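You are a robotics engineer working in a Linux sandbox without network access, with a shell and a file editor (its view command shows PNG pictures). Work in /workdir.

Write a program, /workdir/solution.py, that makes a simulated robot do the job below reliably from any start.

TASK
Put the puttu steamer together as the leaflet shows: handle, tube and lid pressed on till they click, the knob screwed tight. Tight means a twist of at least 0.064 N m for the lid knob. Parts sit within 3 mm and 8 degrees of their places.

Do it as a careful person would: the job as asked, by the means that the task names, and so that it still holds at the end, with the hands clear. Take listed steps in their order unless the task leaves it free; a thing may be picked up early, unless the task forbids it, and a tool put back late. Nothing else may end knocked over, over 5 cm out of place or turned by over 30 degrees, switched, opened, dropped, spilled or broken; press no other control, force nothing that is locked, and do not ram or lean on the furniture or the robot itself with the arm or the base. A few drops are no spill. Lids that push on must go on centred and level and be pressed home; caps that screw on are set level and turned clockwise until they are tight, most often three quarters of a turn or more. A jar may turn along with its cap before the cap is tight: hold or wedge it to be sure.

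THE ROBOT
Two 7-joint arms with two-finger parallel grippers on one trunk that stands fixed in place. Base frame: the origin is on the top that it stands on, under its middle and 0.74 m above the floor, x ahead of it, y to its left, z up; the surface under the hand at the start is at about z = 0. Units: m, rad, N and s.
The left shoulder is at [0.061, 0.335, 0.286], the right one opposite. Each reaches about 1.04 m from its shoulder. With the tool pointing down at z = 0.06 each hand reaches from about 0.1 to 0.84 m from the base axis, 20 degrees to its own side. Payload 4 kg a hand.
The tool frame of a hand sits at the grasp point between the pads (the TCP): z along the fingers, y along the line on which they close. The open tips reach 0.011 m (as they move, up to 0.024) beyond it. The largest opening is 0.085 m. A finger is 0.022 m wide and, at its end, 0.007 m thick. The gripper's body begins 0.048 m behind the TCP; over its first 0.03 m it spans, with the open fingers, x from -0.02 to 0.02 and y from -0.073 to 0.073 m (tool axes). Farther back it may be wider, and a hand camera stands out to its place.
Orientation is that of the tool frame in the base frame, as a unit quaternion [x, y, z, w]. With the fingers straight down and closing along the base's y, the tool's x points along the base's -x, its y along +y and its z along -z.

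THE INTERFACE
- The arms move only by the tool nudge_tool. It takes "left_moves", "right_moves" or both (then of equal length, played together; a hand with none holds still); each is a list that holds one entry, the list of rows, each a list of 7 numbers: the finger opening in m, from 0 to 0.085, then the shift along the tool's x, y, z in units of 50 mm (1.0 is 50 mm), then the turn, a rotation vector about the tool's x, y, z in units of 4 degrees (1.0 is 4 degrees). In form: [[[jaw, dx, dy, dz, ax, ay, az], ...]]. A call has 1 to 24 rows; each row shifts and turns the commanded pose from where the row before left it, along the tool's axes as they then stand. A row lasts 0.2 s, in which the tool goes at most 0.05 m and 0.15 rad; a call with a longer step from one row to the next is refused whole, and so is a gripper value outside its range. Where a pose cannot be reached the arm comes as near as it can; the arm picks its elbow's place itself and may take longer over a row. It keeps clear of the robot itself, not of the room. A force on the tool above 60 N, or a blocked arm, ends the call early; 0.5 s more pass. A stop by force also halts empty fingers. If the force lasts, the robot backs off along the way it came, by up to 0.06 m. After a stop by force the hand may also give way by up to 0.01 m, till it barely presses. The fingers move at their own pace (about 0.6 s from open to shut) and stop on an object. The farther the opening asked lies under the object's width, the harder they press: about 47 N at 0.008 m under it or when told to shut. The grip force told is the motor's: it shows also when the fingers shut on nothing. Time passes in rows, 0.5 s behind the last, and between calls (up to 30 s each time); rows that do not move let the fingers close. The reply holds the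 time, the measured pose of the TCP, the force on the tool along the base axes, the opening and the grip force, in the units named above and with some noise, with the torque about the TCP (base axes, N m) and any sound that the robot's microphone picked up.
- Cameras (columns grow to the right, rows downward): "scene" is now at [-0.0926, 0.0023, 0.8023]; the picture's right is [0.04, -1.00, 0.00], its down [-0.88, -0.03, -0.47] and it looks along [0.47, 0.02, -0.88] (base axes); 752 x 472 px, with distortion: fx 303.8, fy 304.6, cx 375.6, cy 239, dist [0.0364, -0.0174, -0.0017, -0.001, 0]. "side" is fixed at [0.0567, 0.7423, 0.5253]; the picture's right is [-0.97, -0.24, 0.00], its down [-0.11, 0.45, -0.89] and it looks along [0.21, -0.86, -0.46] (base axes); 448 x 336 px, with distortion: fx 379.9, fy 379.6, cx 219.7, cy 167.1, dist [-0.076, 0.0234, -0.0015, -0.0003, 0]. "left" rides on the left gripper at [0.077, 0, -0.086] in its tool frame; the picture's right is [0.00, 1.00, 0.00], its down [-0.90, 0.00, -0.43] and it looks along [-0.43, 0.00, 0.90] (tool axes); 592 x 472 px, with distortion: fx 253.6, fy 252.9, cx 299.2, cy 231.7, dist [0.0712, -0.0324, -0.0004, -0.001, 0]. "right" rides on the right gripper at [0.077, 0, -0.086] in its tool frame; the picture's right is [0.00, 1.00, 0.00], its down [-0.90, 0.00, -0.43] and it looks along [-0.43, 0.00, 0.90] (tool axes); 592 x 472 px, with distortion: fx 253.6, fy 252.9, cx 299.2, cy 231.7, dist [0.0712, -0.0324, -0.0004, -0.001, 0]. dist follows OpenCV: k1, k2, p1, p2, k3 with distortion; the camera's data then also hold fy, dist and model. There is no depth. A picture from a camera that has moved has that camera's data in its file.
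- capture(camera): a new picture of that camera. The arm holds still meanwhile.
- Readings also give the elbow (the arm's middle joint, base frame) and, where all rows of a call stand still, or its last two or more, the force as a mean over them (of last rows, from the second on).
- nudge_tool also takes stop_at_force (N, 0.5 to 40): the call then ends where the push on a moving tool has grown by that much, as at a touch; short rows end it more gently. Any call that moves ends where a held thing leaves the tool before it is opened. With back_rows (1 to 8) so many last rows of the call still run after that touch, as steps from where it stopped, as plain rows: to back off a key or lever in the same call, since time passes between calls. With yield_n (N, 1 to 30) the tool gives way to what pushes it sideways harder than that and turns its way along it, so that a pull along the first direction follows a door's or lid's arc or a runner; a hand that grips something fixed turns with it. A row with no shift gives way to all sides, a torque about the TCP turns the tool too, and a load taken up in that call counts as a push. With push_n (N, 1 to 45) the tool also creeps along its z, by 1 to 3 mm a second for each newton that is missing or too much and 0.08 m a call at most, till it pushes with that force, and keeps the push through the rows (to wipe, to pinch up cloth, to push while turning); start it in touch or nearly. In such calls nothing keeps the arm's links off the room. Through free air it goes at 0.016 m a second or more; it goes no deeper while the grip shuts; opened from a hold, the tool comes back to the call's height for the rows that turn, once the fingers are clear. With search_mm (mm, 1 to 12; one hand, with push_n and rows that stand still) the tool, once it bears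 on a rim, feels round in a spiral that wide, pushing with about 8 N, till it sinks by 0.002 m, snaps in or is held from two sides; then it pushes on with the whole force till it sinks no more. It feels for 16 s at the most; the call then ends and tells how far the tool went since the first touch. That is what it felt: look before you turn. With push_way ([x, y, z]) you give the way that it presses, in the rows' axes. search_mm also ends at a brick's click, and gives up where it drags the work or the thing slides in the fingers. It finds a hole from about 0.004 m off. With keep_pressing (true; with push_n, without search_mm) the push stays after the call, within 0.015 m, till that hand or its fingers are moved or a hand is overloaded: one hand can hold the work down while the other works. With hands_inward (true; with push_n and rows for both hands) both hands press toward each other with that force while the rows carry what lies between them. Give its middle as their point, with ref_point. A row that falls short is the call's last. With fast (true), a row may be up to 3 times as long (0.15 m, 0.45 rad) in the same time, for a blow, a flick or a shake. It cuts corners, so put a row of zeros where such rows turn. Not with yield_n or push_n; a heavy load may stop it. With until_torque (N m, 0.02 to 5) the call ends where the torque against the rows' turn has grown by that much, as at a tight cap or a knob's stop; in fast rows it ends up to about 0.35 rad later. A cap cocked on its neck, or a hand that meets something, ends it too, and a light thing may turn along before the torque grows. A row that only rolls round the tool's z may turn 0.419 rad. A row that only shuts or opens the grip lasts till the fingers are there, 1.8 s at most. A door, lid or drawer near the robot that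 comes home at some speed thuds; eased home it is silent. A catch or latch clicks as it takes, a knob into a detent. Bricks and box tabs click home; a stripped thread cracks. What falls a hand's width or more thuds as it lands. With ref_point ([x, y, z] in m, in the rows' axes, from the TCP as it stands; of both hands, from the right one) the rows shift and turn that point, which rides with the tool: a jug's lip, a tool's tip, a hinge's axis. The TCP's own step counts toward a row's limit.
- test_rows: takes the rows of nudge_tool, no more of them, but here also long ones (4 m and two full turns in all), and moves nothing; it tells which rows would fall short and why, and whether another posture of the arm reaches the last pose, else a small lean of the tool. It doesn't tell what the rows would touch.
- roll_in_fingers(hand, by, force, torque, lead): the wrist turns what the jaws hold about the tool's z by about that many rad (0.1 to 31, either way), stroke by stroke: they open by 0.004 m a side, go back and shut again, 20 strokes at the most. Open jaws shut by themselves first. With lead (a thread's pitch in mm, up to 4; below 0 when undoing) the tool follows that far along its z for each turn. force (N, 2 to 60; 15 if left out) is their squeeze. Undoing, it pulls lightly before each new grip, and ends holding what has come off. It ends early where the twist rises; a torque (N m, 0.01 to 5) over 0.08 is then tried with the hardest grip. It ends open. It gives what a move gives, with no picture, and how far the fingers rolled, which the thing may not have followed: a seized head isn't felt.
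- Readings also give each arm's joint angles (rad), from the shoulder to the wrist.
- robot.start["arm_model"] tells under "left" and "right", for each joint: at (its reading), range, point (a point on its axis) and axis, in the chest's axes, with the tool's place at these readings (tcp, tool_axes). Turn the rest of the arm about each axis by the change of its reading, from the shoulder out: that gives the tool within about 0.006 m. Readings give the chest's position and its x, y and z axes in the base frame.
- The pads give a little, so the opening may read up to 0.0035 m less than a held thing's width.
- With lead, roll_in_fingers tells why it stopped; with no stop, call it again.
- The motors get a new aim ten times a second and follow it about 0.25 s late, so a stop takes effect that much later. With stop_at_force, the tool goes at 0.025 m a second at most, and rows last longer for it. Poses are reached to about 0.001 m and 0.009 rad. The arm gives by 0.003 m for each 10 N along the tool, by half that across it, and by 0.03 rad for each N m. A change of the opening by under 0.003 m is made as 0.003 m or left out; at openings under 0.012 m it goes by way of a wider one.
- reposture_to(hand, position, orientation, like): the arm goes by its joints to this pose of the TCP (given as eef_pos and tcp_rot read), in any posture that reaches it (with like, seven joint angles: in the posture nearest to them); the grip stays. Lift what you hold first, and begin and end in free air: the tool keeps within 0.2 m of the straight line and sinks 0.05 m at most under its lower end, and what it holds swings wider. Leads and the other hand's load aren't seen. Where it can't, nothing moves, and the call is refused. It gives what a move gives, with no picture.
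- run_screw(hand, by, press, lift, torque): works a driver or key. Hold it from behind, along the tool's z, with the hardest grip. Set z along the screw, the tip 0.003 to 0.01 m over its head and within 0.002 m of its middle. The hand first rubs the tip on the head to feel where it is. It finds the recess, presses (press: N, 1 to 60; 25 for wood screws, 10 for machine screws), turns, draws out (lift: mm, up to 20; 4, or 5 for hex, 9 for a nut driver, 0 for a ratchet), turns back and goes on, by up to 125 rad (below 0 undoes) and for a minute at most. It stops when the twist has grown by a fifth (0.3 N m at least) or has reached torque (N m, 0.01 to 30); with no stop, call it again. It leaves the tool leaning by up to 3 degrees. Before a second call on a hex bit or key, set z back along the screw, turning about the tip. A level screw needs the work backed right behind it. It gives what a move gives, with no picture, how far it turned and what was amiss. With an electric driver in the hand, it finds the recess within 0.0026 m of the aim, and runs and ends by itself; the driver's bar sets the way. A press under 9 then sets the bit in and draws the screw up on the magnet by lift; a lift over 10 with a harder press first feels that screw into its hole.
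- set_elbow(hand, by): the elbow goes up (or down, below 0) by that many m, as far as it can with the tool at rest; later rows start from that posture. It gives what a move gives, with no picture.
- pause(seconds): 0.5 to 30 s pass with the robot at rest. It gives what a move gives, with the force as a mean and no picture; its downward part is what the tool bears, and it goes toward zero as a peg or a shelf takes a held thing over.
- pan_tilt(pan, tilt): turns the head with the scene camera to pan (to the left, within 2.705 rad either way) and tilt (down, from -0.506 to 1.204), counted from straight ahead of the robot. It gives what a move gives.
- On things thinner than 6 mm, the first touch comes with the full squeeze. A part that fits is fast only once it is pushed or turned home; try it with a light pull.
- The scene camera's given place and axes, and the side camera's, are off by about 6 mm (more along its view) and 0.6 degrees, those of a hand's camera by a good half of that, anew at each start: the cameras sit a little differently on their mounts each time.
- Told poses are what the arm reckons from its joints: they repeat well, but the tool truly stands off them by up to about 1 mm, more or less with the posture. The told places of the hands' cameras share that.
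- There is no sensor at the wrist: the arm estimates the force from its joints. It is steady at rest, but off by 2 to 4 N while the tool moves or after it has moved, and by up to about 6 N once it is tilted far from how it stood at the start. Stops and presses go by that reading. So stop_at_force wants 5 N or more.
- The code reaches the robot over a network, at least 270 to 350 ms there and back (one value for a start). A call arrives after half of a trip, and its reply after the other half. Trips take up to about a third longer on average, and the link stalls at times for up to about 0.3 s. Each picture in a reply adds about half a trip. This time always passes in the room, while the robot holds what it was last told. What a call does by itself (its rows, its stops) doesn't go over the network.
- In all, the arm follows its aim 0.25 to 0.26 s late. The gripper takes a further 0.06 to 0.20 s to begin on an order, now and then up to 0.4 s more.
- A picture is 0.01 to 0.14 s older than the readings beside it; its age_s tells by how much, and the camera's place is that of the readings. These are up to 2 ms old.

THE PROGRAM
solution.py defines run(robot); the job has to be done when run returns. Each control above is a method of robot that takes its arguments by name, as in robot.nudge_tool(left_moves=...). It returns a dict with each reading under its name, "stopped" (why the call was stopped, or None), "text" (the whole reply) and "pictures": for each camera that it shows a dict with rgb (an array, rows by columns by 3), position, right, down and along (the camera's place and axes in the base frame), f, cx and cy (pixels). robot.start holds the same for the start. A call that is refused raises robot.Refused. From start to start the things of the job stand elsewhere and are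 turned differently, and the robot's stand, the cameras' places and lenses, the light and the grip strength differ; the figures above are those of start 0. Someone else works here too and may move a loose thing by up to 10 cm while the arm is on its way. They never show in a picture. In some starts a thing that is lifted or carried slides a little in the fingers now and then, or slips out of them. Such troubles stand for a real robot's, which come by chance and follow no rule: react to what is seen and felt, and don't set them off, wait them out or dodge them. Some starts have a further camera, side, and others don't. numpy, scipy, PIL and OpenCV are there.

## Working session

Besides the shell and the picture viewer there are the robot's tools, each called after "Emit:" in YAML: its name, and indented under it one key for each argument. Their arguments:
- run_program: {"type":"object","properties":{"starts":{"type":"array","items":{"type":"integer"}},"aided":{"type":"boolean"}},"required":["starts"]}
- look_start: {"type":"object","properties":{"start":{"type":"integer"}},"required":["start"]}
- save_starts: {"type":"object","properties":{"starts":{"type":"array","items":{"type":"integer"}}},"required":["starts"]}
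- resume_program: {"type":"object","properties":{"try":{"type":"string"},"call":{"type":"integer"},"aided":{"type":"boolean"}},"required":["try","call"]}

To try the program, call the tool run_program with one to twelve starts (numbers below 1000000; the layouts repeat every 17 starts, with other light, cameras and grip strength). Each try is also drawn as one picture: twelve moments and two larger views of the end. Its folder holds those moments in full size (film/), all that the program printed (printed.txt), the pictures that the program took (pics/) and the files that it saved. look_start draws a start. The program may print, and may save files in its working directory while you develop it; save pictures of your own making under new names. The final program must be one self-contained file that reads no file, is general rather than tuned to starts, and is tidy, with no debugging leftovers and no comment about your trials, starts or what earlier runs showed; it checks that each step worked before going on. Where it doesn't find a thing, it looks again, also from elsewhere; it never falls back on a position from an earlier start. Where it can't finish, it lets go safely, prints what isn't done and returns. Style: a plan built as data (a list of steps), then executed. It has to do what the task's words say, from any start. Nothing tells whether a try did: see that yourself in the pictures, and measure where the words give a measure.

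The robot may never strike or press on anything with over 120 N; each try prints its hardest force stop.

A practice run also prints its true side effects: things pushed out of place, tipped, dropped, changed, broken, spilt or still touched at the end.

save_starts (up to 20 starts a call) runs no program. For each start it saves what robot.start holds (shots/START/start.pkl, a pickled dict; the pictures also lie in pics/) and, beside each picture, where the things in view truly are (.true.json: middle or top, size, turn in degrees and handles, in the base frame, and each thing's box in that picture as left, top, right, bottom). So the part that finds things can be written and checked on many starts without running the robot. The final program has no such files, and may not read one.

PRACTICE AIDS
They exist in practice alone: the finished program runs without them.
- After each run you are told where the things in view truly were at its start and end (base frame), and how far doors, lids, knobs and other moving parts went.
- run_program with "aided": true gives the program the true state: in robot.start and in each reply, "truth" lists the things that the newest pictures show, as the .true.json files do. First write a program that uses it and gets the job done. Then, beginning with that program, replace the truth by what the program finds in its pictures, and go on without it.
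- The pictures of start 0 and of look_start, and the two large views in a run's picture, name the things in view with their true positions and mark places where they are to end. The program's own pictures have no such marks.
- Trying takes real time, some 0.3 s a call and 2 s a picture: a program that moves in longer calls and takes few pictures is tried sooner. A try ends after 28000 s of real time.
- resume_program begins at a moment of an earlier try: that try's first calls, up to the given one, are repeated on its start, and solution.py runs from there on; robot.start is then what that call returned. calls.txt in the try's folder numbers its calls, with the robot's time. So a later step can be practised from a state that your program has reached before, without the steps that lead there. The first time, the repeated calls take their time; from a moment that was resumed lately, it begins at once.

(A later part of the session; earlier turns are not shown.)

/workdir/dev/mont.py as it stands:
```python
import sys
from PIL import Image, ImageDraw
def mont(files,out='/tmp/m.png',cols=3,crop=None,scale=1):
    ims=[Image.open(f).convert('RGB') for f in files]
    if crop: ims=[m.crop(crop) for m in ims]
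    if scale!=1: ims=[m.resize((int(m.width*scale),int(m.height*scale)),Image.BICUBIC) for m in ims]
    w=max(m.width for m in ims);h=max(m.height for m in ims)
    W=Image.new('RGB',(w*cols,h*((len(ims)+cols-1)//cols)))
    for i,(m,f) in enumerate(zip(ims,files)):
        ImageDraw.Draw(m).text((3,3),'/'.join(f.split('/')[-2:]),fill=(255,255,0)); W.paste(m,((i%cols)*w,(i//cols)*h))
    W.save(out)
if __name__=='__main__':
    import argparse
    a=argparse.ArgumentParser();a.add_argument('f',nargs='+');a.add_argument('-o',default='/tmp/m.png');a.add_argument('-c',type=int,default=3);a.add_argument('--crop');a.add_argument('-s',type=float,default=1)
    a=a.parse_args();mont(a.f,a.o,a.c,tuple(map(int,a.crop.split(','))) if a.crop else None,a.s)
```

```bash
cd /workdir; cat src/g_arm.py src/c_parts.py
```

```text
# ---------------------------------------------------------------- moving the arms

ROOMY = 0.02
HEADROOM = 0.05

Load = namedtuple("Load", "name place grasp lay", defaults=(np.eye(3),))
Reach = namedtuple("Reach", "cost q")
Option = namedtuple("Option", "cost arm grasp q stages")


class Arm:
    """One arm: its readings, what it holds, and moves that keep clear of the room and the other arm."""

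    SWIVELS = (0.0, 0.35, -0.35, 0.7, -0.7, 1.1, -1.1)

    def __init__(self, rig, hand):
        self.rig, self.room, self.hand = rig, rig.room, hand
        start = rig.robot.start
        self.chain = Chain(start["arm_model"][hand], pose(start["chest position"], np.array(start["chest axes"]).T))
        self.side = np.sign(self.chain.shoulder[1])
        self.jaw, self.load, self.claim, self.aim = WIDEST, None, None, None
        rest = pose((0.40, self.side * 0.37, 0.53), frame((0.8, 0, -0.6), X))
        self.rest = self.chain.solve(rest[None], np.zeros(1), np.ones(1))[0][0]

    other = property(lambda self: next(a for a in self.rig.arms if a is not self))
    q = property(lambda self: np.array(self.reading("joint angles")))
    tool = property(lambda self: pose(self.reading("eef_pos"), Rotation.from_quat(self.reading("tcp_rot")).as_matrix()))
    width = property(lambda self: self.reading("gripper_width"))
    aimed = property(lambda self: self.tool if self.aim is None else self.aim)
    held = property(lambda self: self.tool @ self.load.place)
    grasp = property(lambda self: self.load.grasp._replace(tool=inverse(self.load.place)))

    def reading(self, name):
        return self.rig.readings[f"{self.hand}_{name}"]

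    def bulk(self, loaded=True):
        """The hand's balls in the tool's axes, with what it holds."""
        balls = hand_balls(round(self.width, 3))
        if self.load is None or not loaded:
            return balls
        skin = apply(self.load.place, SHAPES[self.load.name].skin(12 * MM))
        return np.vstack([balls, np.c_[skin, np.full(len(skin), 2 * MM)]])

    def balls(self, q=None, bulk=None):
        """All of the arm's balls in the base's axes, as it stands or in another posture."""
        joints, _, tools = self.chain.forward((self.q if q is None else q)[None])
        hand = carried(self.tool[None] if q is None else tools, self.bulk() if bulk is None else bulk)
        return np.vstack([arm_balls(joints)[0], hand[0]])

    def sweep(self, q, stages, bulk):
        """The balls that the arm takes up as it goes on from a posture through these poses."""
        postures = itertools.accumulate(stages, lambda q, T: self.chain.settle(q[None], T[None])[0][0], initial=q)
        return np.vstack([self.balls(q, bulk) for q in postures])

    def obstacles(self, as_it_stands=False):
        """The rest of the robot; the other arm is taken to be at rest unless it has claimed a space."""
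        other = self.other
        taken = other.balls() if as_it_stands else other.balls(other.rest) if other.claim is None else other.claim
        return np.vstack([self.rig.fixed, taken])

    def clearance(self, balls, obstacles, but=(), floor=HEADROOM):
        return np.minimum(self.room.clearance(balls, but, floor), apart(balls, obstacles))

    def link_room(self, joints, tools, obstacles):
        """The clearance of the upper arm and the forearm, also from the hand."""
        links = arm_balls(joints)
        palm = tools[:, None, :3, 3] - tools[:, None, :3, 2] * np.array([0.02, 0.09, 0.16])[:, None]
        fold = (length(palm[:, :, None] - links[:, None, :6, :3]) - 0.15).min((1, 2))
        return np.minimum(self.clearance(links[:, 2:], obstacles, floor=0).min(1), fold)

    def hand_room(self, tools, bulk, obstacles, but=(), floor=HEADROOM):
        """The clearance of the hand's bulk at each pose, told up to a little over what counts as roomy."""
        hulls, groups = bundles(bulk)
        near = (self.clearance(carried(tools, hulls), obstacles, but, floor) < 1.5 * ROOMY)[:, groups]
        clear = np.full(near.shape, 1.5 * ROOMY)
        if near.any():
            clear[near] = self.clearance(carried(tools, bulk)[near], obstacles, but, floor)
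        return np.minimum(clear.min(1), 1.5 * ROOMY)

    def raised(self, tools, bulk, obstacles):
        """Each pose lifted into free air, or as near to that as is worth the way."""
        lifts = np.arange(0, 0.16, 0.02)
        rises = shifted(tools[:, None], lifts[:, None] * Z)
        room = self.hand_room(rises.reshape(-1, 4, 4), bulk, obstacles).reshape(rises.shape[:2])
        return rises[np.arange(len(tools)), (np.minimum(room, ROOMY) - 0.04 * lifts).argmax(1)]

    def reach(self, goals, also=(), obstacles=None, since=None):
        """For each goal the cheapest posture that can go on through the poses in also, and its cost."""
        obstacles = self.obstacles() if obstacles is None else obstacles
        choices = np.array(list(itertools.product(range(len(goals)), self.SWIVELS, (1, -1)))).reshape(-1, 3)
        index = choices[:, 0].astype(int)
        q, ok = self.chain.solve(goals[index], choices[:, 1], choices[:, 2])
        worst = np.full(len(q), np.inf)
        going = q.copy()
        for stage in (goals, *also):
            live = np.flatnonzero(ok)
            going[live], there = self.chain.settle(going[live], stage[index[live]], 0 if stage is goals else 5)
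            joints, _, tools = self.chain.forward(going[live])
            margin = np.minimum((self.chain.slack(going[live]) - 0.06) / 0.25,
                                (self.link_room(joints, tools, obstacles) - ROOMY) / 0.03)
            ok[live] = there & (margin > 0) & (abs(going[live, 5]) > 0.15)
            worst[live] = np.minimum(worst[live], margin)
        way = abs(q - (self.q if since is None else since))
        cramped = np.clip(0.25 - self.chain.forward(q)[0][:, 5, 0], 0, None) + 0.1 * np.clip(abs(q[:, 4]) - 1.6, 0, None)
        cost = (0.5 * way.max(1) + 0.1 * way.sum(1) + 0.8 * choices[:, 1] ** 2 + 8 * cramped
                + 2 * np.clip(1 - worst, 0, 1))
        cost = np.where(ok, cost, np.inf).reshape(len(goals), 2 * len(self.SWIVELS))
        return Reach(cost.min(1), q[cost.argmin(1) + cost.shape[1] * np.arange(len(goals))])

    def options(self, grasp, tools, onward, but=(), leaving=False, since=None):
        """The ways to come to one of these poses with open fingers and make a motion, or the reverse; best first."""
        obstacles, opened, shut = self.obstacles(), hand_balls(grasp.opening), hand_balls(grasp.width)
        for bulk, back in ((opened, 0), (shut, 0), (opened, 0.015), (opened, 0.035)):
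            tools = tools[self.hand_room(backed(tools, back), bulk, obstacles, but, 0) > 0.8 * MM]
        tools = tools[self.hand_room(onward @ tools, shut, obstacles, but, 0) > 0.8 * MM]
        if not len(tools):
            return []
        narrow = np.clip(1 - self.hand_room(tools, opened, obstacles, (*but, "board"), -1) / 0.015, 0, 1)
        before = backed(tools, 0.05)
        stages = [self.raised(before, opened, obstacles), before, tools, onward @ tools][::-1 if leaving else 1]
        reach = self.reach(stages[0], stages[1:], obstacles, since)
        cost = grasp.cost + reach.cost + 4 * narrow
        return [Option(cost[k], self, grasp, reach.q[k], [stage[k] for stage in stages])
                for k in np.argsort(cost) if np.isfinite(cost[k])]

    def route(self, goal):
        """Postures that lead from here to the goal through free air, or None."""
        bulk, obstacles = self.bulk(), self.obstacles(True)

        def room(q):
            joints, _, tools = self.chain.forward(q)
            return np.minimum(self.link_room(joints, tools, obstacles), self.hand_room(tools, bulk, obstacles))

        ends = np.array([self.q, goal])
        at_ends = room(ends)
        if at_ends[1] < 0:
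            return None

        def free(a, b):
            q = np.linspace(a, b, 2 + int(abs(b - a) @ (25, 25, 20, 20, 15, 15, 5)))
            needed = np.clip(at_ends - 2 * MM + 0.05 * abs(q[:, None] - ends).max(2), None, ROOMY).min(1)
            return (room(q[::4]) > needed[::4]).all() and (room(q) > needed).all()

        tools = self.chain.forward(ends)[2]
        hints = [self.chain.settle(ends, shifted(tools, lift * Z))[0] for lift in (0.06, 0.14, 0.24)]
        return connect(*ends, free, hints, (self.chain.low + 0.08, self.chain.high - 0.08), self.rig.dice)

    def travel(self, goal, onward=()):
        """Go by the joints to a posture, if there is a way; the other arm makes room, also for the onward poses."""
        other = self.other
        if other.claim is None and apart(self.sweep(goal, onward, self.bulk()), other.balls()).min() < 0.05:
            other.park()
        return self.cross(goal) or (other.claim is None and other.park() and self.cross(goal))

    def park(self):
        """Go to rest at the side; tells whether the arm moved."""
        return abs(self.q - self.rest).max() > 0.05 and self.cross(self.rest)

    def cross(self, goal):
        """Follow a route to a posture, planning anew if the arm strays from it; tells whether it got there."""
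        for _ in range(3):
            route = self.route(goal)
            if route is None or self.follow(route):
                return route is not None
        return False

    def follow(self, route):
        stops = [route[0], *(q for a, b in itertools.pairwise(route)
                             for q in np.linspace(a, b, 2 + int(abs(b - a).max() / 0.9))[1:])]
        for here, there in itertools.pairwise(stops):
            if abs(self.q - here).max() > 0.4:
                return False
            self.swing_to(there)
        return True

    def swing_to(self, q, splits=2):
        T = self.chain.forward(q[None])[2][0]
        try:
            self.call("reposture_to", hand=self.hand, position=T[:3, 3].tolist(), like=q.tolist(),
                      orientation=Rotation.from_matrix(T[:3, :3]).as_quat().tolist())
            self.aim = T
        except self.rig.robot.Refused:
            if splits:
                self.swing_to((self.q + q) / 2, splits - 1)
                self.swing_to(q, splits - 1)
            else:
                self.move(T)

    def move(self, goal, step=0.02, still=0, **options):
        """Take the tool straight to a pose; tells whether a touch ended the move."""
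        start = self.aimed
        distance, angle = gap(start, goal)
        count = int(max(1, np.ceil(distance / step), np.ceil(angle / 0.1)))
        poses = [between(start, goal, k / count) for k in range(count + 1)]
        steps = [untwist(inverse(a) @ b) for a, b in itertools.pairwise(poses)] + [np.zeros(6)] * still
        rows = [[float(self.jaw), *(v[:3] / 0.05).tolist(), *(v[3:] / (4 * DEG)).tolist()] for v in steps]
        touched = any(self.call("nudge_tool", **{f"{self.hand}_moves": [rows[k:k + 24]]}, **options)
                      for k in range(0, len(rows), 24))
        self.aim = None if touched or "push_n" in options else goal
        return touched

    def place(self, goal):
        """Take the tool to a pose in free air as exactly as the arm can."""
        for _ in range(3):
            self.move(goal, 0.01)
            distance, angle = gap(self.tool, goal)
            if distance < 0.9 * MM and angle < 0.6 * DEG:
                return
            self.aim = None

    def feel(self, goal, step=MM, force=6):
        """Move gently to a pose; tells whether a touch came first."""
        return self.move(goal, step, stop_at_force=force)

    def push(self, force, **options):
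        """Press straight down."""
        self.move(self.aimed, still=3, push_n=force, push_way=(-self.tool[2, :3]).tolist(), **options)

    def centre_wrist(self):
        self.follow([self.q, np.r_[self.q[:6], 0]])

    def ease(self):
        """Take back what the arm gives under a downward push."""
        if self.reading("ft_force")[2] > 6:
            self.move(shifted(self.aimed, 0.25 * MM * self.reading("ft_force")[2] * Z))

    def grip(self, opening):
        self.jaw = opening
        self.move(self.aimed)

    def release(self, opening):
        self.ease()
        self.load = None
        self.grip(opening)

    def withdraw(self):
        """Leave a tight spot: an empty hand backs away along its fingers, then rises till it is free even to shut."""
        obstacles, self.claim = self.obstacles(True), None
        bulk = self.bulk() if self.load else np.vstack([self.bulk(), hand_balls(round(self.width / 2, 3)), hand_balls(0)])
        with contextlib.suppress(OutOfReach):
            if self.load is None and self.hand_room(self.tool[None], bulk, obstacles)[0] < ROOMY / 2:
                self.move(backed(self.tool, 0.05))
            for _ in range(2):
                free = self.raised(self.tool[None], bulk, obstacles)[0]
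                if gap(self.tool, free)[0] > MM:
                    self.move(free)

    def call(self, control, **arguments):
        """Run a control; tells whether it ended at a touch, and raises where it ended badly."""
        self.aim = None
        reply = self.rig.call(control, **arguments)
        stopped = reply["stopped"] or ""
        if self.load and ("left the tool" in stopped or self.width < 0.4 * self.load.grasp.width):
            name, self.load = self.load.name, None
            raise Trouble(f"the {name} left the fingers")
        if any("out of reach" in key for key in reply):
            raise OutOfReach(f"the {self.hand} arm fell short")
        faults = [key for key in reply if "leant on" in key]
        touched = "changed by as much" in stopped or "torque grew" in stopped
        if faults or (stopped and not touched and "left the tool" not in stopped and "search_mm" not in arguments):
            raise Trouble(f"the {self.hand} arm stopped: {stopped or faults[0]}")
        return touched


def connect(start, goal, free, hints, limits, dice):
    """A free way between two postures: straight, by a pair of hinted postures, or where two random trees meet."""
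    def shortened(way):
        if len(way) < 3:
            return way
        return way[:1] + shortened(way[next(k for k in range(len(way) - 1, 0, -1) if k == 1 or free(way[0], way[k])):])

    for way in ([start, goal], *([start, *np.clip(pair, *limits), goal] for pair in hints)):
        if all(free(a, b) for a, b in itertools.pairwise(way)):
            return shortened(way)
    trees = [[[start]], [[goal]]]
    for k in range(300):
        mine, theirs = trees[k % 2], trees[1 - k % 2]
        aim = np.clip(start + dice.random() * (goal - start) + dice.normal(0, 0.3 + k / 300, 7), *limits)
        branch = min(mine, key=lambda way: length(way[-1] - aim))
        tip = branch[-1] + (aim - branch[-1]) * min(1, dice.uniform(0.15, 0.9) / length(aim - branch[-1]))
        if not free(branch[-1], tip):
            continue
        mine.append(branch + [tip])
        meet = min(theirs, key=lambda way: length(way[-1] - tip))
        if free(tip, meet[-1]):
            return shortened((mine[-1] + meet[::-1])[::1 if k % 2 == 0 else -1])
    return None


class Rig:
    """The robot's two arms, its newest readings and the sounds that it has heard."""

    def __init__(self, robot, room):
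        self.robot, self.room = robot, room
        self.readings, self.sounds = dict(robot.start), []
        self.dice = np.random.default_rng(0)
        self.arms = [Arm(self, hand) for hand in HANDS]
        self.fixed = np.vstack([MAST, *(foot_balls(arm.chain) for arm in self.arms)])

    def call(self, control, **arguments):
        reply = getattr(self.robot, control)(**arguments)
        self.readings.update(reply)
        if reply.get("heard"):
            self.sounds.append(str(reply["heard"]))
        return reply


# ---------------------------------------------------------------- the steamer's parts (sizes in mm)

def pipe(inner, outer, height):
    return Lathe([(inner, 0), (outer, 0), (outer, height), (inner, height)])


SHAPES = {
    "pot": Shape(
        Lathe([(0, 0), (42, 0), (52, 6), (60, 14), (64, 24), (65, 34), (63.6, 44), (60.3, 54), (54, 64), (47.5, 72),
               (36, 79), (28, 82), (30, 82), (30, 87.5), (23, 87.5), (23, 112), (20.2, 112), (20.2, 85.5), (0, 85.5)]),
        block(59, 88, -9, 9, 52.5, 57.7), block(79.4, 84.4, -7, 7, 57.7, 75.6)),
    "handle": Shape(
        Prism([rectangle(-8, 8, -13, 13), rectangle(-2.9, 2.9, -7.4, 7.4)[::-1]], 0, 21.6),
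        Prism([[(8, -7.2), (92.4, -11.5), (101.4, -7), (101.4, 7), (92.4, 11.5), (8, 7.2)]], 0.6, 16.6)),
    "ring": Shape(pipe(23.2, 29, 9)),
    "disc": Shape(Lathe([(0, 0), (18.5, 0), (18.5, 6.7), (22.3, 6.7), (22.3, 9), (6, 9), (6, 25), (0, 25)])),
    "tube": Shape(Lathe([(23.4, 0), (26, 0), (26, 38), (28.4, 38), (28.4, 42.5), (26, 42.5), (26, 140), (23.4, 140)])),
    "sleeve": Shape(pipe(26.7, 30, 58)),
    "lid": Shape(Lathe([(26.4, 0), (29.4, 0), (29.4, 12), (2.5, 12), (2.5, 20), (0, 20), (0, 10), (26.4, 10)])),
    "knob": Shape(Lathe([(2.8, 0), (7.7, 0), (7.7, 10), (12.6, 10), (12.6, 19.7), (0, 22), (0, 9), (2.8, 9)])),
    "board": Shape(block(-85, 85, -125, 125, 0, 10), pitch=20 * MM),
    "leaflet": Shape(Moved(Prism([[(0, 0), (191, 0), (135, 265)]], -210, 210), turn(X, 90 * DEG)), pitch=20 * MM),
}

# An upright tube mirrors the table: only its mouth has the colour of steel.
MOUTH = Lathe([(0, 139), (26, 139), (26, 140), (0, 140)]).skin(4 * MM)

# Only its stem tells the disc from the rim of the neck.
STEM = Shape(Lathe([(0, 12), (6, 12), (6, 25), (0, 25)]))

FINISHES = {"leaflet": "paper", "pot": "steel", "tube": "steel", "ring": "orange", "sleeve": "brown",
            "handle": "black", "lid": "steel", "disc": "steel", "knob": "black", "board": "board"}
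THINGS = ("leaflet", "pot", "tube", "ring", "sleeve", "handle", "lid", "disc", "knob")
STANDING = ("leaflet", "pot", "board")
ROUND = ("ring", "disc", "tube", "sleeve", "lid", "knob")
EITHER_WAY = ("ring", "sleeve")
CLICKING = ("handle", "tube", "lid")


def swerve(name, A, B):
    """By how much two poses of a thing differ in their turn; a round part's turn about its own axis is none."""
    angle = angle_between(A[:3, 2], B[:3, 2]) if name in ROUND else gap(A, B)[1]
    return min(angle, np.pi - angle) if name in EITHER_WAY else angle


def tipped(tilts, step):
    """The axes of a round part at these tilts, in directions a step apart (degrees)."""
    return [rotation(heading(angle) * tilt * DEG) for tilt in tilts
            for angle in np.linspace(0, 2 * np.pi, max(1, round(360 * np.sin(tilt * DEG) / step)), endpoint=False)]


def turned(yaws, rolls=(0,)):
    return [rotation(Z * yaw * DEG) @ rotation(X * roll * DEG) for roll in rolls for yaw in yaws]


WAYS_TO_LIE = {
    "leaflet": turned(range(-18, 19, 3)), "board": turned(range(0, 180, 5)), "pot": turned(range(0, 360, 10)),
    "handle": turned(range(0, 360, 6), (0, 90, 180, 270)), "tube": tipped((0, 91, 180), 8),
    "ring": tipped((0, 18, 36), 16), "sleeve": tipped((0, 14, 90), 15), "lid": tipped((0, 18, 36, 90, 162), 18),
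    "disc": tipped((0, 28, 60, 135, 160), 22), "knob": tipped((0, 25, 66, 90, 155, 180), 24),
}

# Where each part goes: how far out from the pot's axis; the height of its foot where it begins to engage, where it
# counts as on, where it can be let go and where it is home; and by how much it may stand higher since it is soft.
Seat = namedtuple("Seat", "out entry on loose home give", defaults=(0,))
SEATS = {name: Seat(*np.array(sizes) * MM) for name, sizes in {
    "handle": (82, 75.6, 71.5, 61.5, 58), "ring": (0, 112, 113.8, 109.5, 87.5, 3), "disc": (0, 112, 108.6, 105.3, 105.3),
    "tube": (0, 114.3, 107, 98, 97), "sleeve": (0, 237, 143, 139.5, 139.5), "lid": (0, 237, 232.6, 228.3, 227),
    "knob": (0, 248, 245.8, 243.5, 239.5)}.items()}

# Where the pads may meet a thing: the point between them, its width there, the opening to come with, how far the
# tips go past the point, the fingers' leans from straight down (degrees, the most wanted first) and a cost.
Pinch = namedtuple("Pinch", "point width opening bite leans cost closing way", defaults=(0, Y, -Z))
PINCHES = {
    "handle": [Pinch((0, 0, 15), 26, 46, 6, (0, 20, -20, 45, -45, 135, 180, 225)),
               Pinch((55, 0, 8), 22, 44, 4, (0, 45, -45, 135, 180, 225), 2),
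               Pinch((55, 0, 8), 16, 40, 5, (0, 30, -30, 150, 180, 210), 2, Z, Y),
               Pinch((70, 0, 8), 16, 40, 0.5, (30, -30, 50, -50, 130, 150, 210, 230), 5, Z, Y)],
    "ring": [Pinch((0, 26.1, 5), 7, 25, 2.7, (0,)), Pinch((0, 26.1, 5), 7, 25, 2.7, (20,), 6)],
    "disc": [Pinch((0, 0, 19), 12, 32, 6, (0, 20, 45, 70, 90)), Pinch((0, 0, 3), 37, 60, 3, (180,), 2),
             Pinch((0, 0, 8), 44.6, 66, 4, (0, 30, 60, 90, 120, 150, 180), 3)],
    "tube": [Pinch((0, 0, 100), 52, 85, 12, (60, 75, 45, 90, 120)), Pinch((0, 0, 130), 52, 80, 10, (0, 25)),
             Pinch((0, 0, 72), 52, 85, 12, (75, 60, 90, 120), 1), Pinch((0, 0, 14), 52, 80, 10, (180, 135, 90), 2)],
    "sleeve": [Pinch((0, 0, 50), 60, 82, 8, (0, 25)), Pinch((0, 0, 36), 60, 85, 9, (45, 65, 90, 120), 1)],
    "lid": [Pinch((0, 0, 7), 58.8, 82, 4, (0, 180)), Pinch((0, 0, 7), 58.8, 82, 6, (45, 90, 135), 2)],
    "knob": [Pinch((0, 0, 16), 26, 46, 4.5, (0, 25, 45, 65)), Pinch((0, 0, 5), 15.4, 38, 2.5, (180,), 2),
             Pinch((0, 0, -1), 15.4, 38, 6, (160,), 3), Pinch((0, 0, -7), 15.4, 38, 11, (135,), 4),
             Pinch((0, 0, 15), 26, 46, 4, (90, 135, 180), 3)],
    "neck": [Pinch((0, 0, 102), 46, 70, 6, (25, 40, 55))],
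    "shaft": [Pinch((145, 0, 66), 23, 44, 6, (0, 30, -30, 55))],
    "stack": [Pinch((0, 0, 119), 52, 80, 10, (70, 80)), Pinch((0, 0, 212), 52, 80, 10, (90, 80), 1)],
}

# Where a hand can hold the steamer while a part has its turn.
HOLDS = {"handle": "neck", "ring": "shaft", "disc": "shaft", "tube": "shaft", "sleeve": "stack", "lid": "stack",
         "knob": "stack"}

# How the fingertips press a part home: their opening and the height of its top over its foot.
Press = namedtuple("Press", "opening top")
PRESSES = {"handle": Press(0, 22 * MM), "ring": Press(49 * MM, 8.5 * MM), "tube": Press(42 * MM, 140 * MM),
           "lid": Press(38 * MM, 12 * MM)}
```

```bash
cd /workdir/runs/041_start73/pics; python ../../../dev/mont.py 134_right.png 139_right.png 155_right.png 163_right.png 171_right.png 177_right.png 185_right.png 196_left.png 219_left.png 230_left.png 240_left.png 250_left.png -c 4 -s 0.75; sed -n 150,260p ../calls.txt | cut -c1-150
```

```text
150 323.2 s reposture_to
151 324.5 s reposture_to
152 325.5 s nudge_tool
153 326.9 s pause
154 327.2 s capture
155 328.9 s nudge_tool
156 330.9 s nudge_tool
157 332.8 s nudge_tool
158 334.4 s nudge_tool
159 335.9 s nudge_tool
160 338.3 s reposture_to
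161 340.8 s reposture_to
162 341.8 s nudge_tool
163 343.1 s pause
164 343.5 s capture
165 345.5 s nudge_tool
166 350.3 s nudge_tool
167 352.0 s nudge_tool
168 353.6 s nudge_tool
169 355.2 s nudge_tool
170 356.9 s nudge_tool
171 358.5 s nudge_tool
172 360.9 s nudge_tool
173 361.9 s nudge_tool
174 363.9 s nudge_tool
175 365.4 s nudge_tool
176 366.6 s nudge_tool
177 367.6 s nudge_tool
178 369.3 s nudge_tool
179 371.0 s nudge_tool
180 372.0 s nudge_tool
181 373.1 s nudge_tool
182 374.3 s nudge_tool
183 376.4 s reposture_to
184 377.7 s pause
185 378.0 s capture
186 383.6 s reposture_to
187 385.7 s reposture_to
188 388.1 s reposture_to
189 390.9 s reposture_to
190 393.8 s reposture_to
191 395.1 s pause
192 395.4 s capture
193 401.3 s reposture_to
194 402.6 s pause
195 402.9 s capture
196 407.4 s reposture_to
197 408.7 s pause
198 409.0 s capture
199 414.7 s nudge_tool
200 417.1 s reposture_to
201 419.4 s reposture_to
202 420.5 s nudge_tool
203 421.8 s pause
204 422.1 s capture
205 423.8 s nudge_tool
206 425.8 s nudge_tool
207 427.7 s nudge_tool
208 429.3 s nudge_tool
209 430.8 s nudge_tool
210 432.0 s nudge_tool
211 433.1 s reposture_to
212 434.2 s nudge_tool
213 435.5 s pause
214 435.8 s capture
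215 437.4 s nudge_tool
216 439.5 s nudge_tool
217 441.4 s nudge_tool
218 443.6 s nudge_tool
219 445.8 s nudge_tool
220 447.2 s nudge_tool
221 449.5 s reposture_to
222 450.8 s pause
223 451.2 s capture
224 456.2 s reposture_to
225 459.3 s reposture_to
226 462.3 s reposture_to
227 463.6 s pause
228 464.0 s capture
229 468.8 s reposture_to
230 470.1 s pause
231 470.5 s capture
232 475.2 s reposture_to
233 476.6 s pause
234 476.9 s capture
235 482.2 s reposture_to
236 483.6 s reposture_to
237 484.9 s pause
238 485.2 s capture
239 489.3 s reposture_to
240 490.6 s pause
241 491.0 s capture
242 496.3 s nudge_tool
243 499.9 s reposture_to
244 503.4 s reposture_to
245 505.1 s reposture_to
246 508.6 s reposture_to
247 512.0 s reposture_to
248 513.1 s nudge_tool
249 514.4 s pause
250 514.7 s capture
251 516.4 s nudge_tool
252 518.4 s nudge_tool
253 520.3 s nudge_tool
254 521.7 s nudge_tool
255 524.0 s reposture_to
256 526.3 s reposture_to
257 528.5 s reposture_to
258 529.5 s nudge_tool
259 530.9 s pause
260 531.2 s capture
```

View /tmp/m.png

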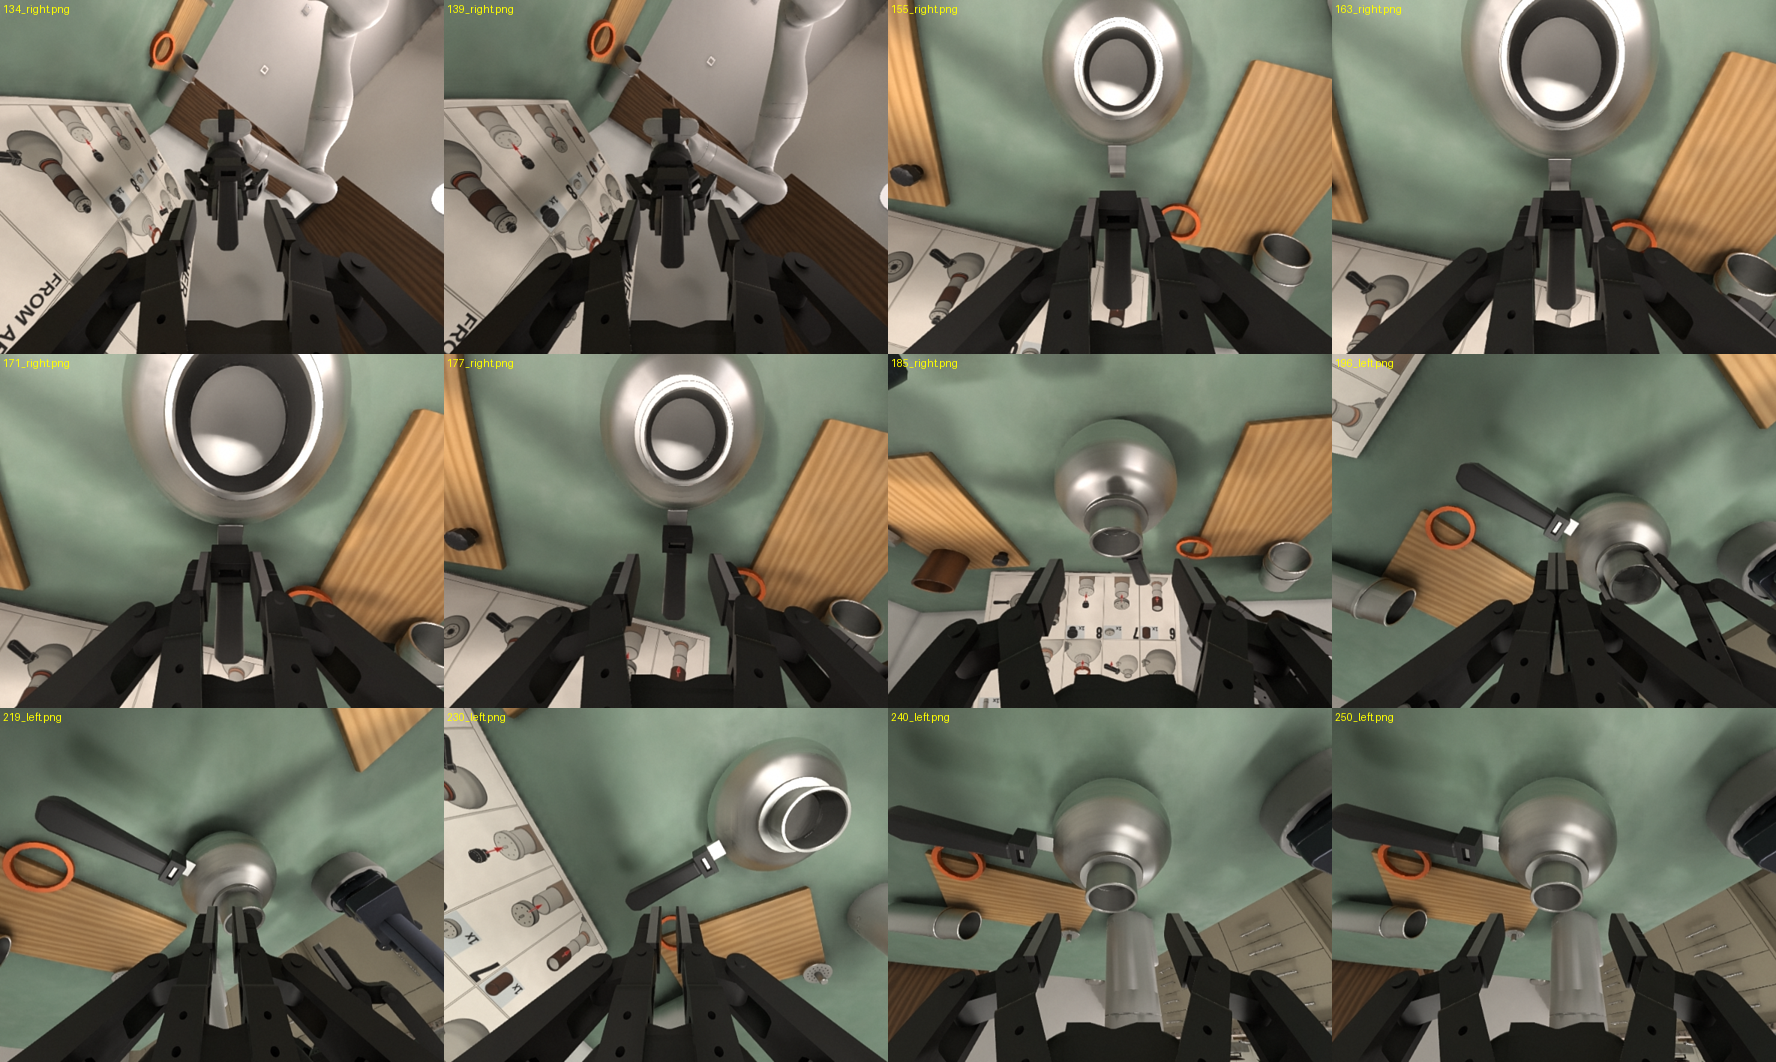

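```bash
cd /workdir/runs/041_start73/pics; python ../../../dev/mont.py 159_left.png 170_left.png 176_left.png 227_left.png 233_left.png 260_left.png 400_left.png 408_left.png 411_left.png 528_left.png 536_left.png 541_left.png -c 4 -s 0.75; cat /tmp/cal2.txt /tmp/cal2b.txt
```

```text
(no output)
```

View /tmp/m.png

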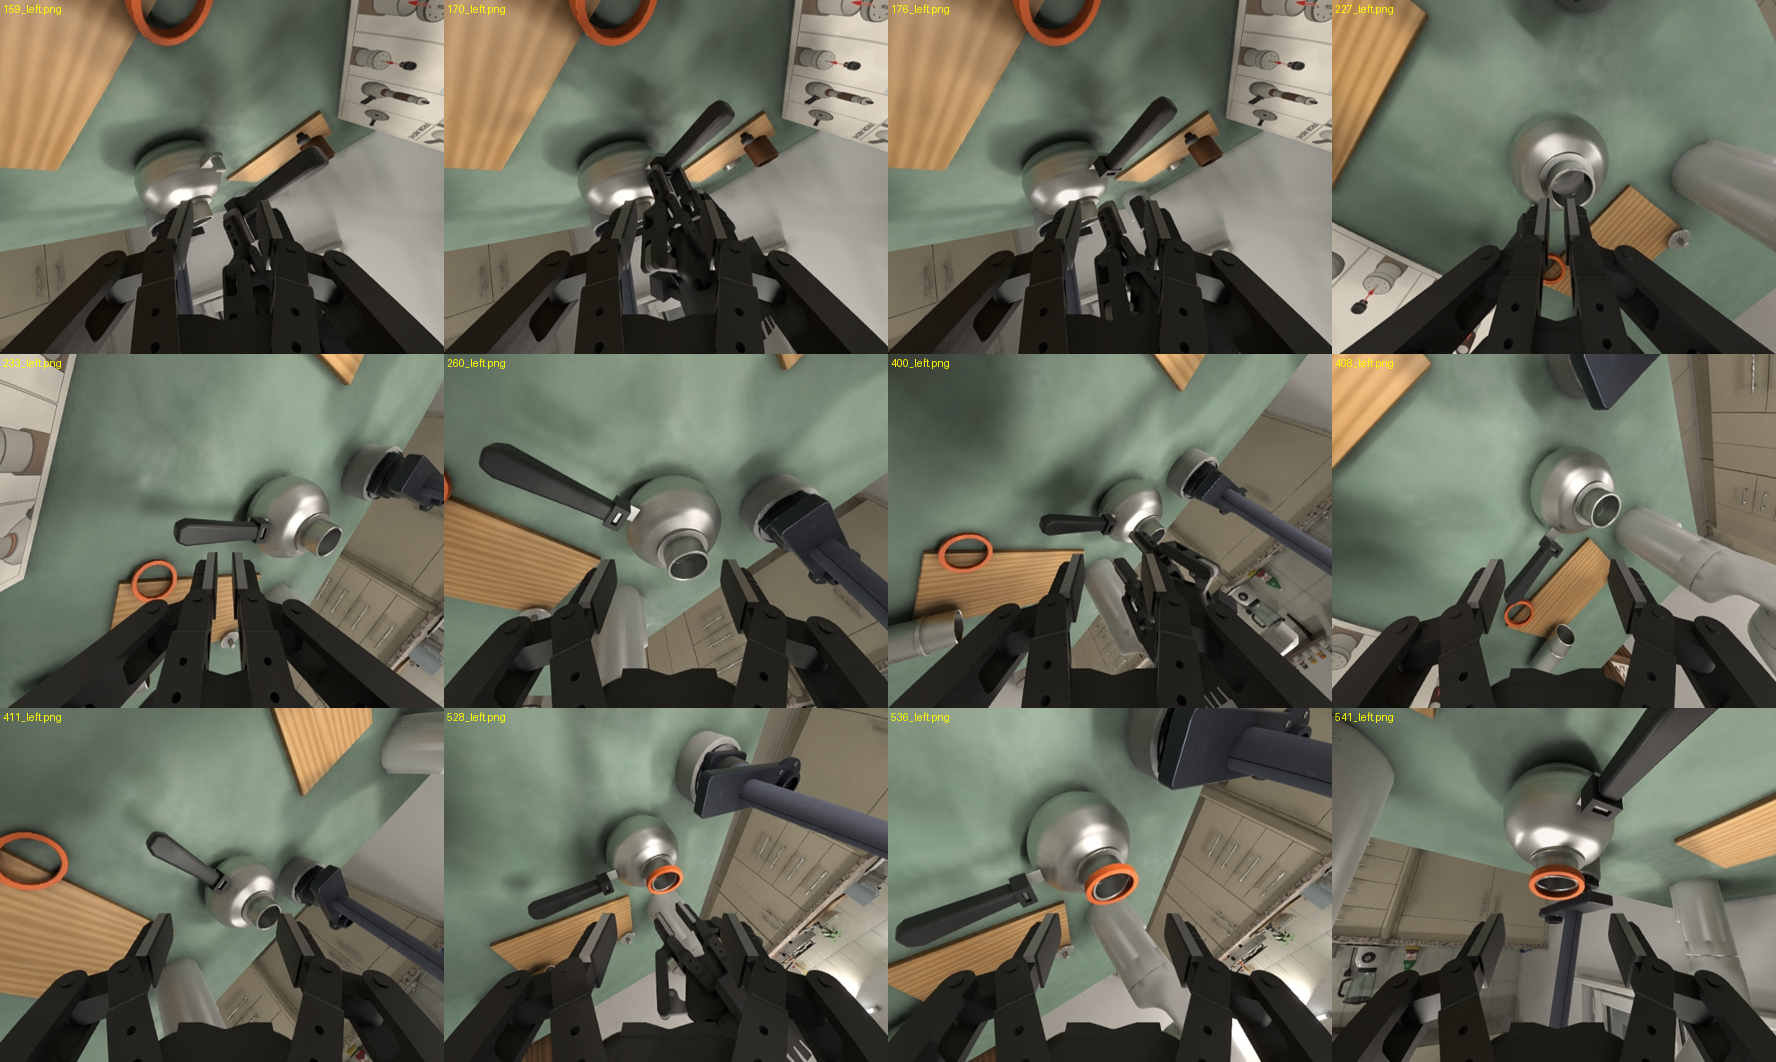

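```bash
cd /workdir/runs/041_start73/pics; python - <<'E'
from PIL import Image
c=[('260_left',(150,150,310,270)),('240_left',(110,120,270,240)),('536_left',(80,190,240,310)),('541_left',(290,60,450,180)),('088_left',(200,170,400,320)),('092_left',(200,170,400,320)),('099_right',(200,170,400,320)),('117_left',(200,170,400,320))]
W=Image.new('RGB',(4*480,720))
for i,(n,b) in enumerate(c):
    im=Image.open(n+'.png').convert('RGB').crop(b).resize((480,360),Image.BICUBIC).point(lambda v:255*(v/255)**0.6)
    W.paste(im,((i%4)*480,(i//4)*360))
W.save('/tmp/m.png')
E
```

```text
(no output)
```

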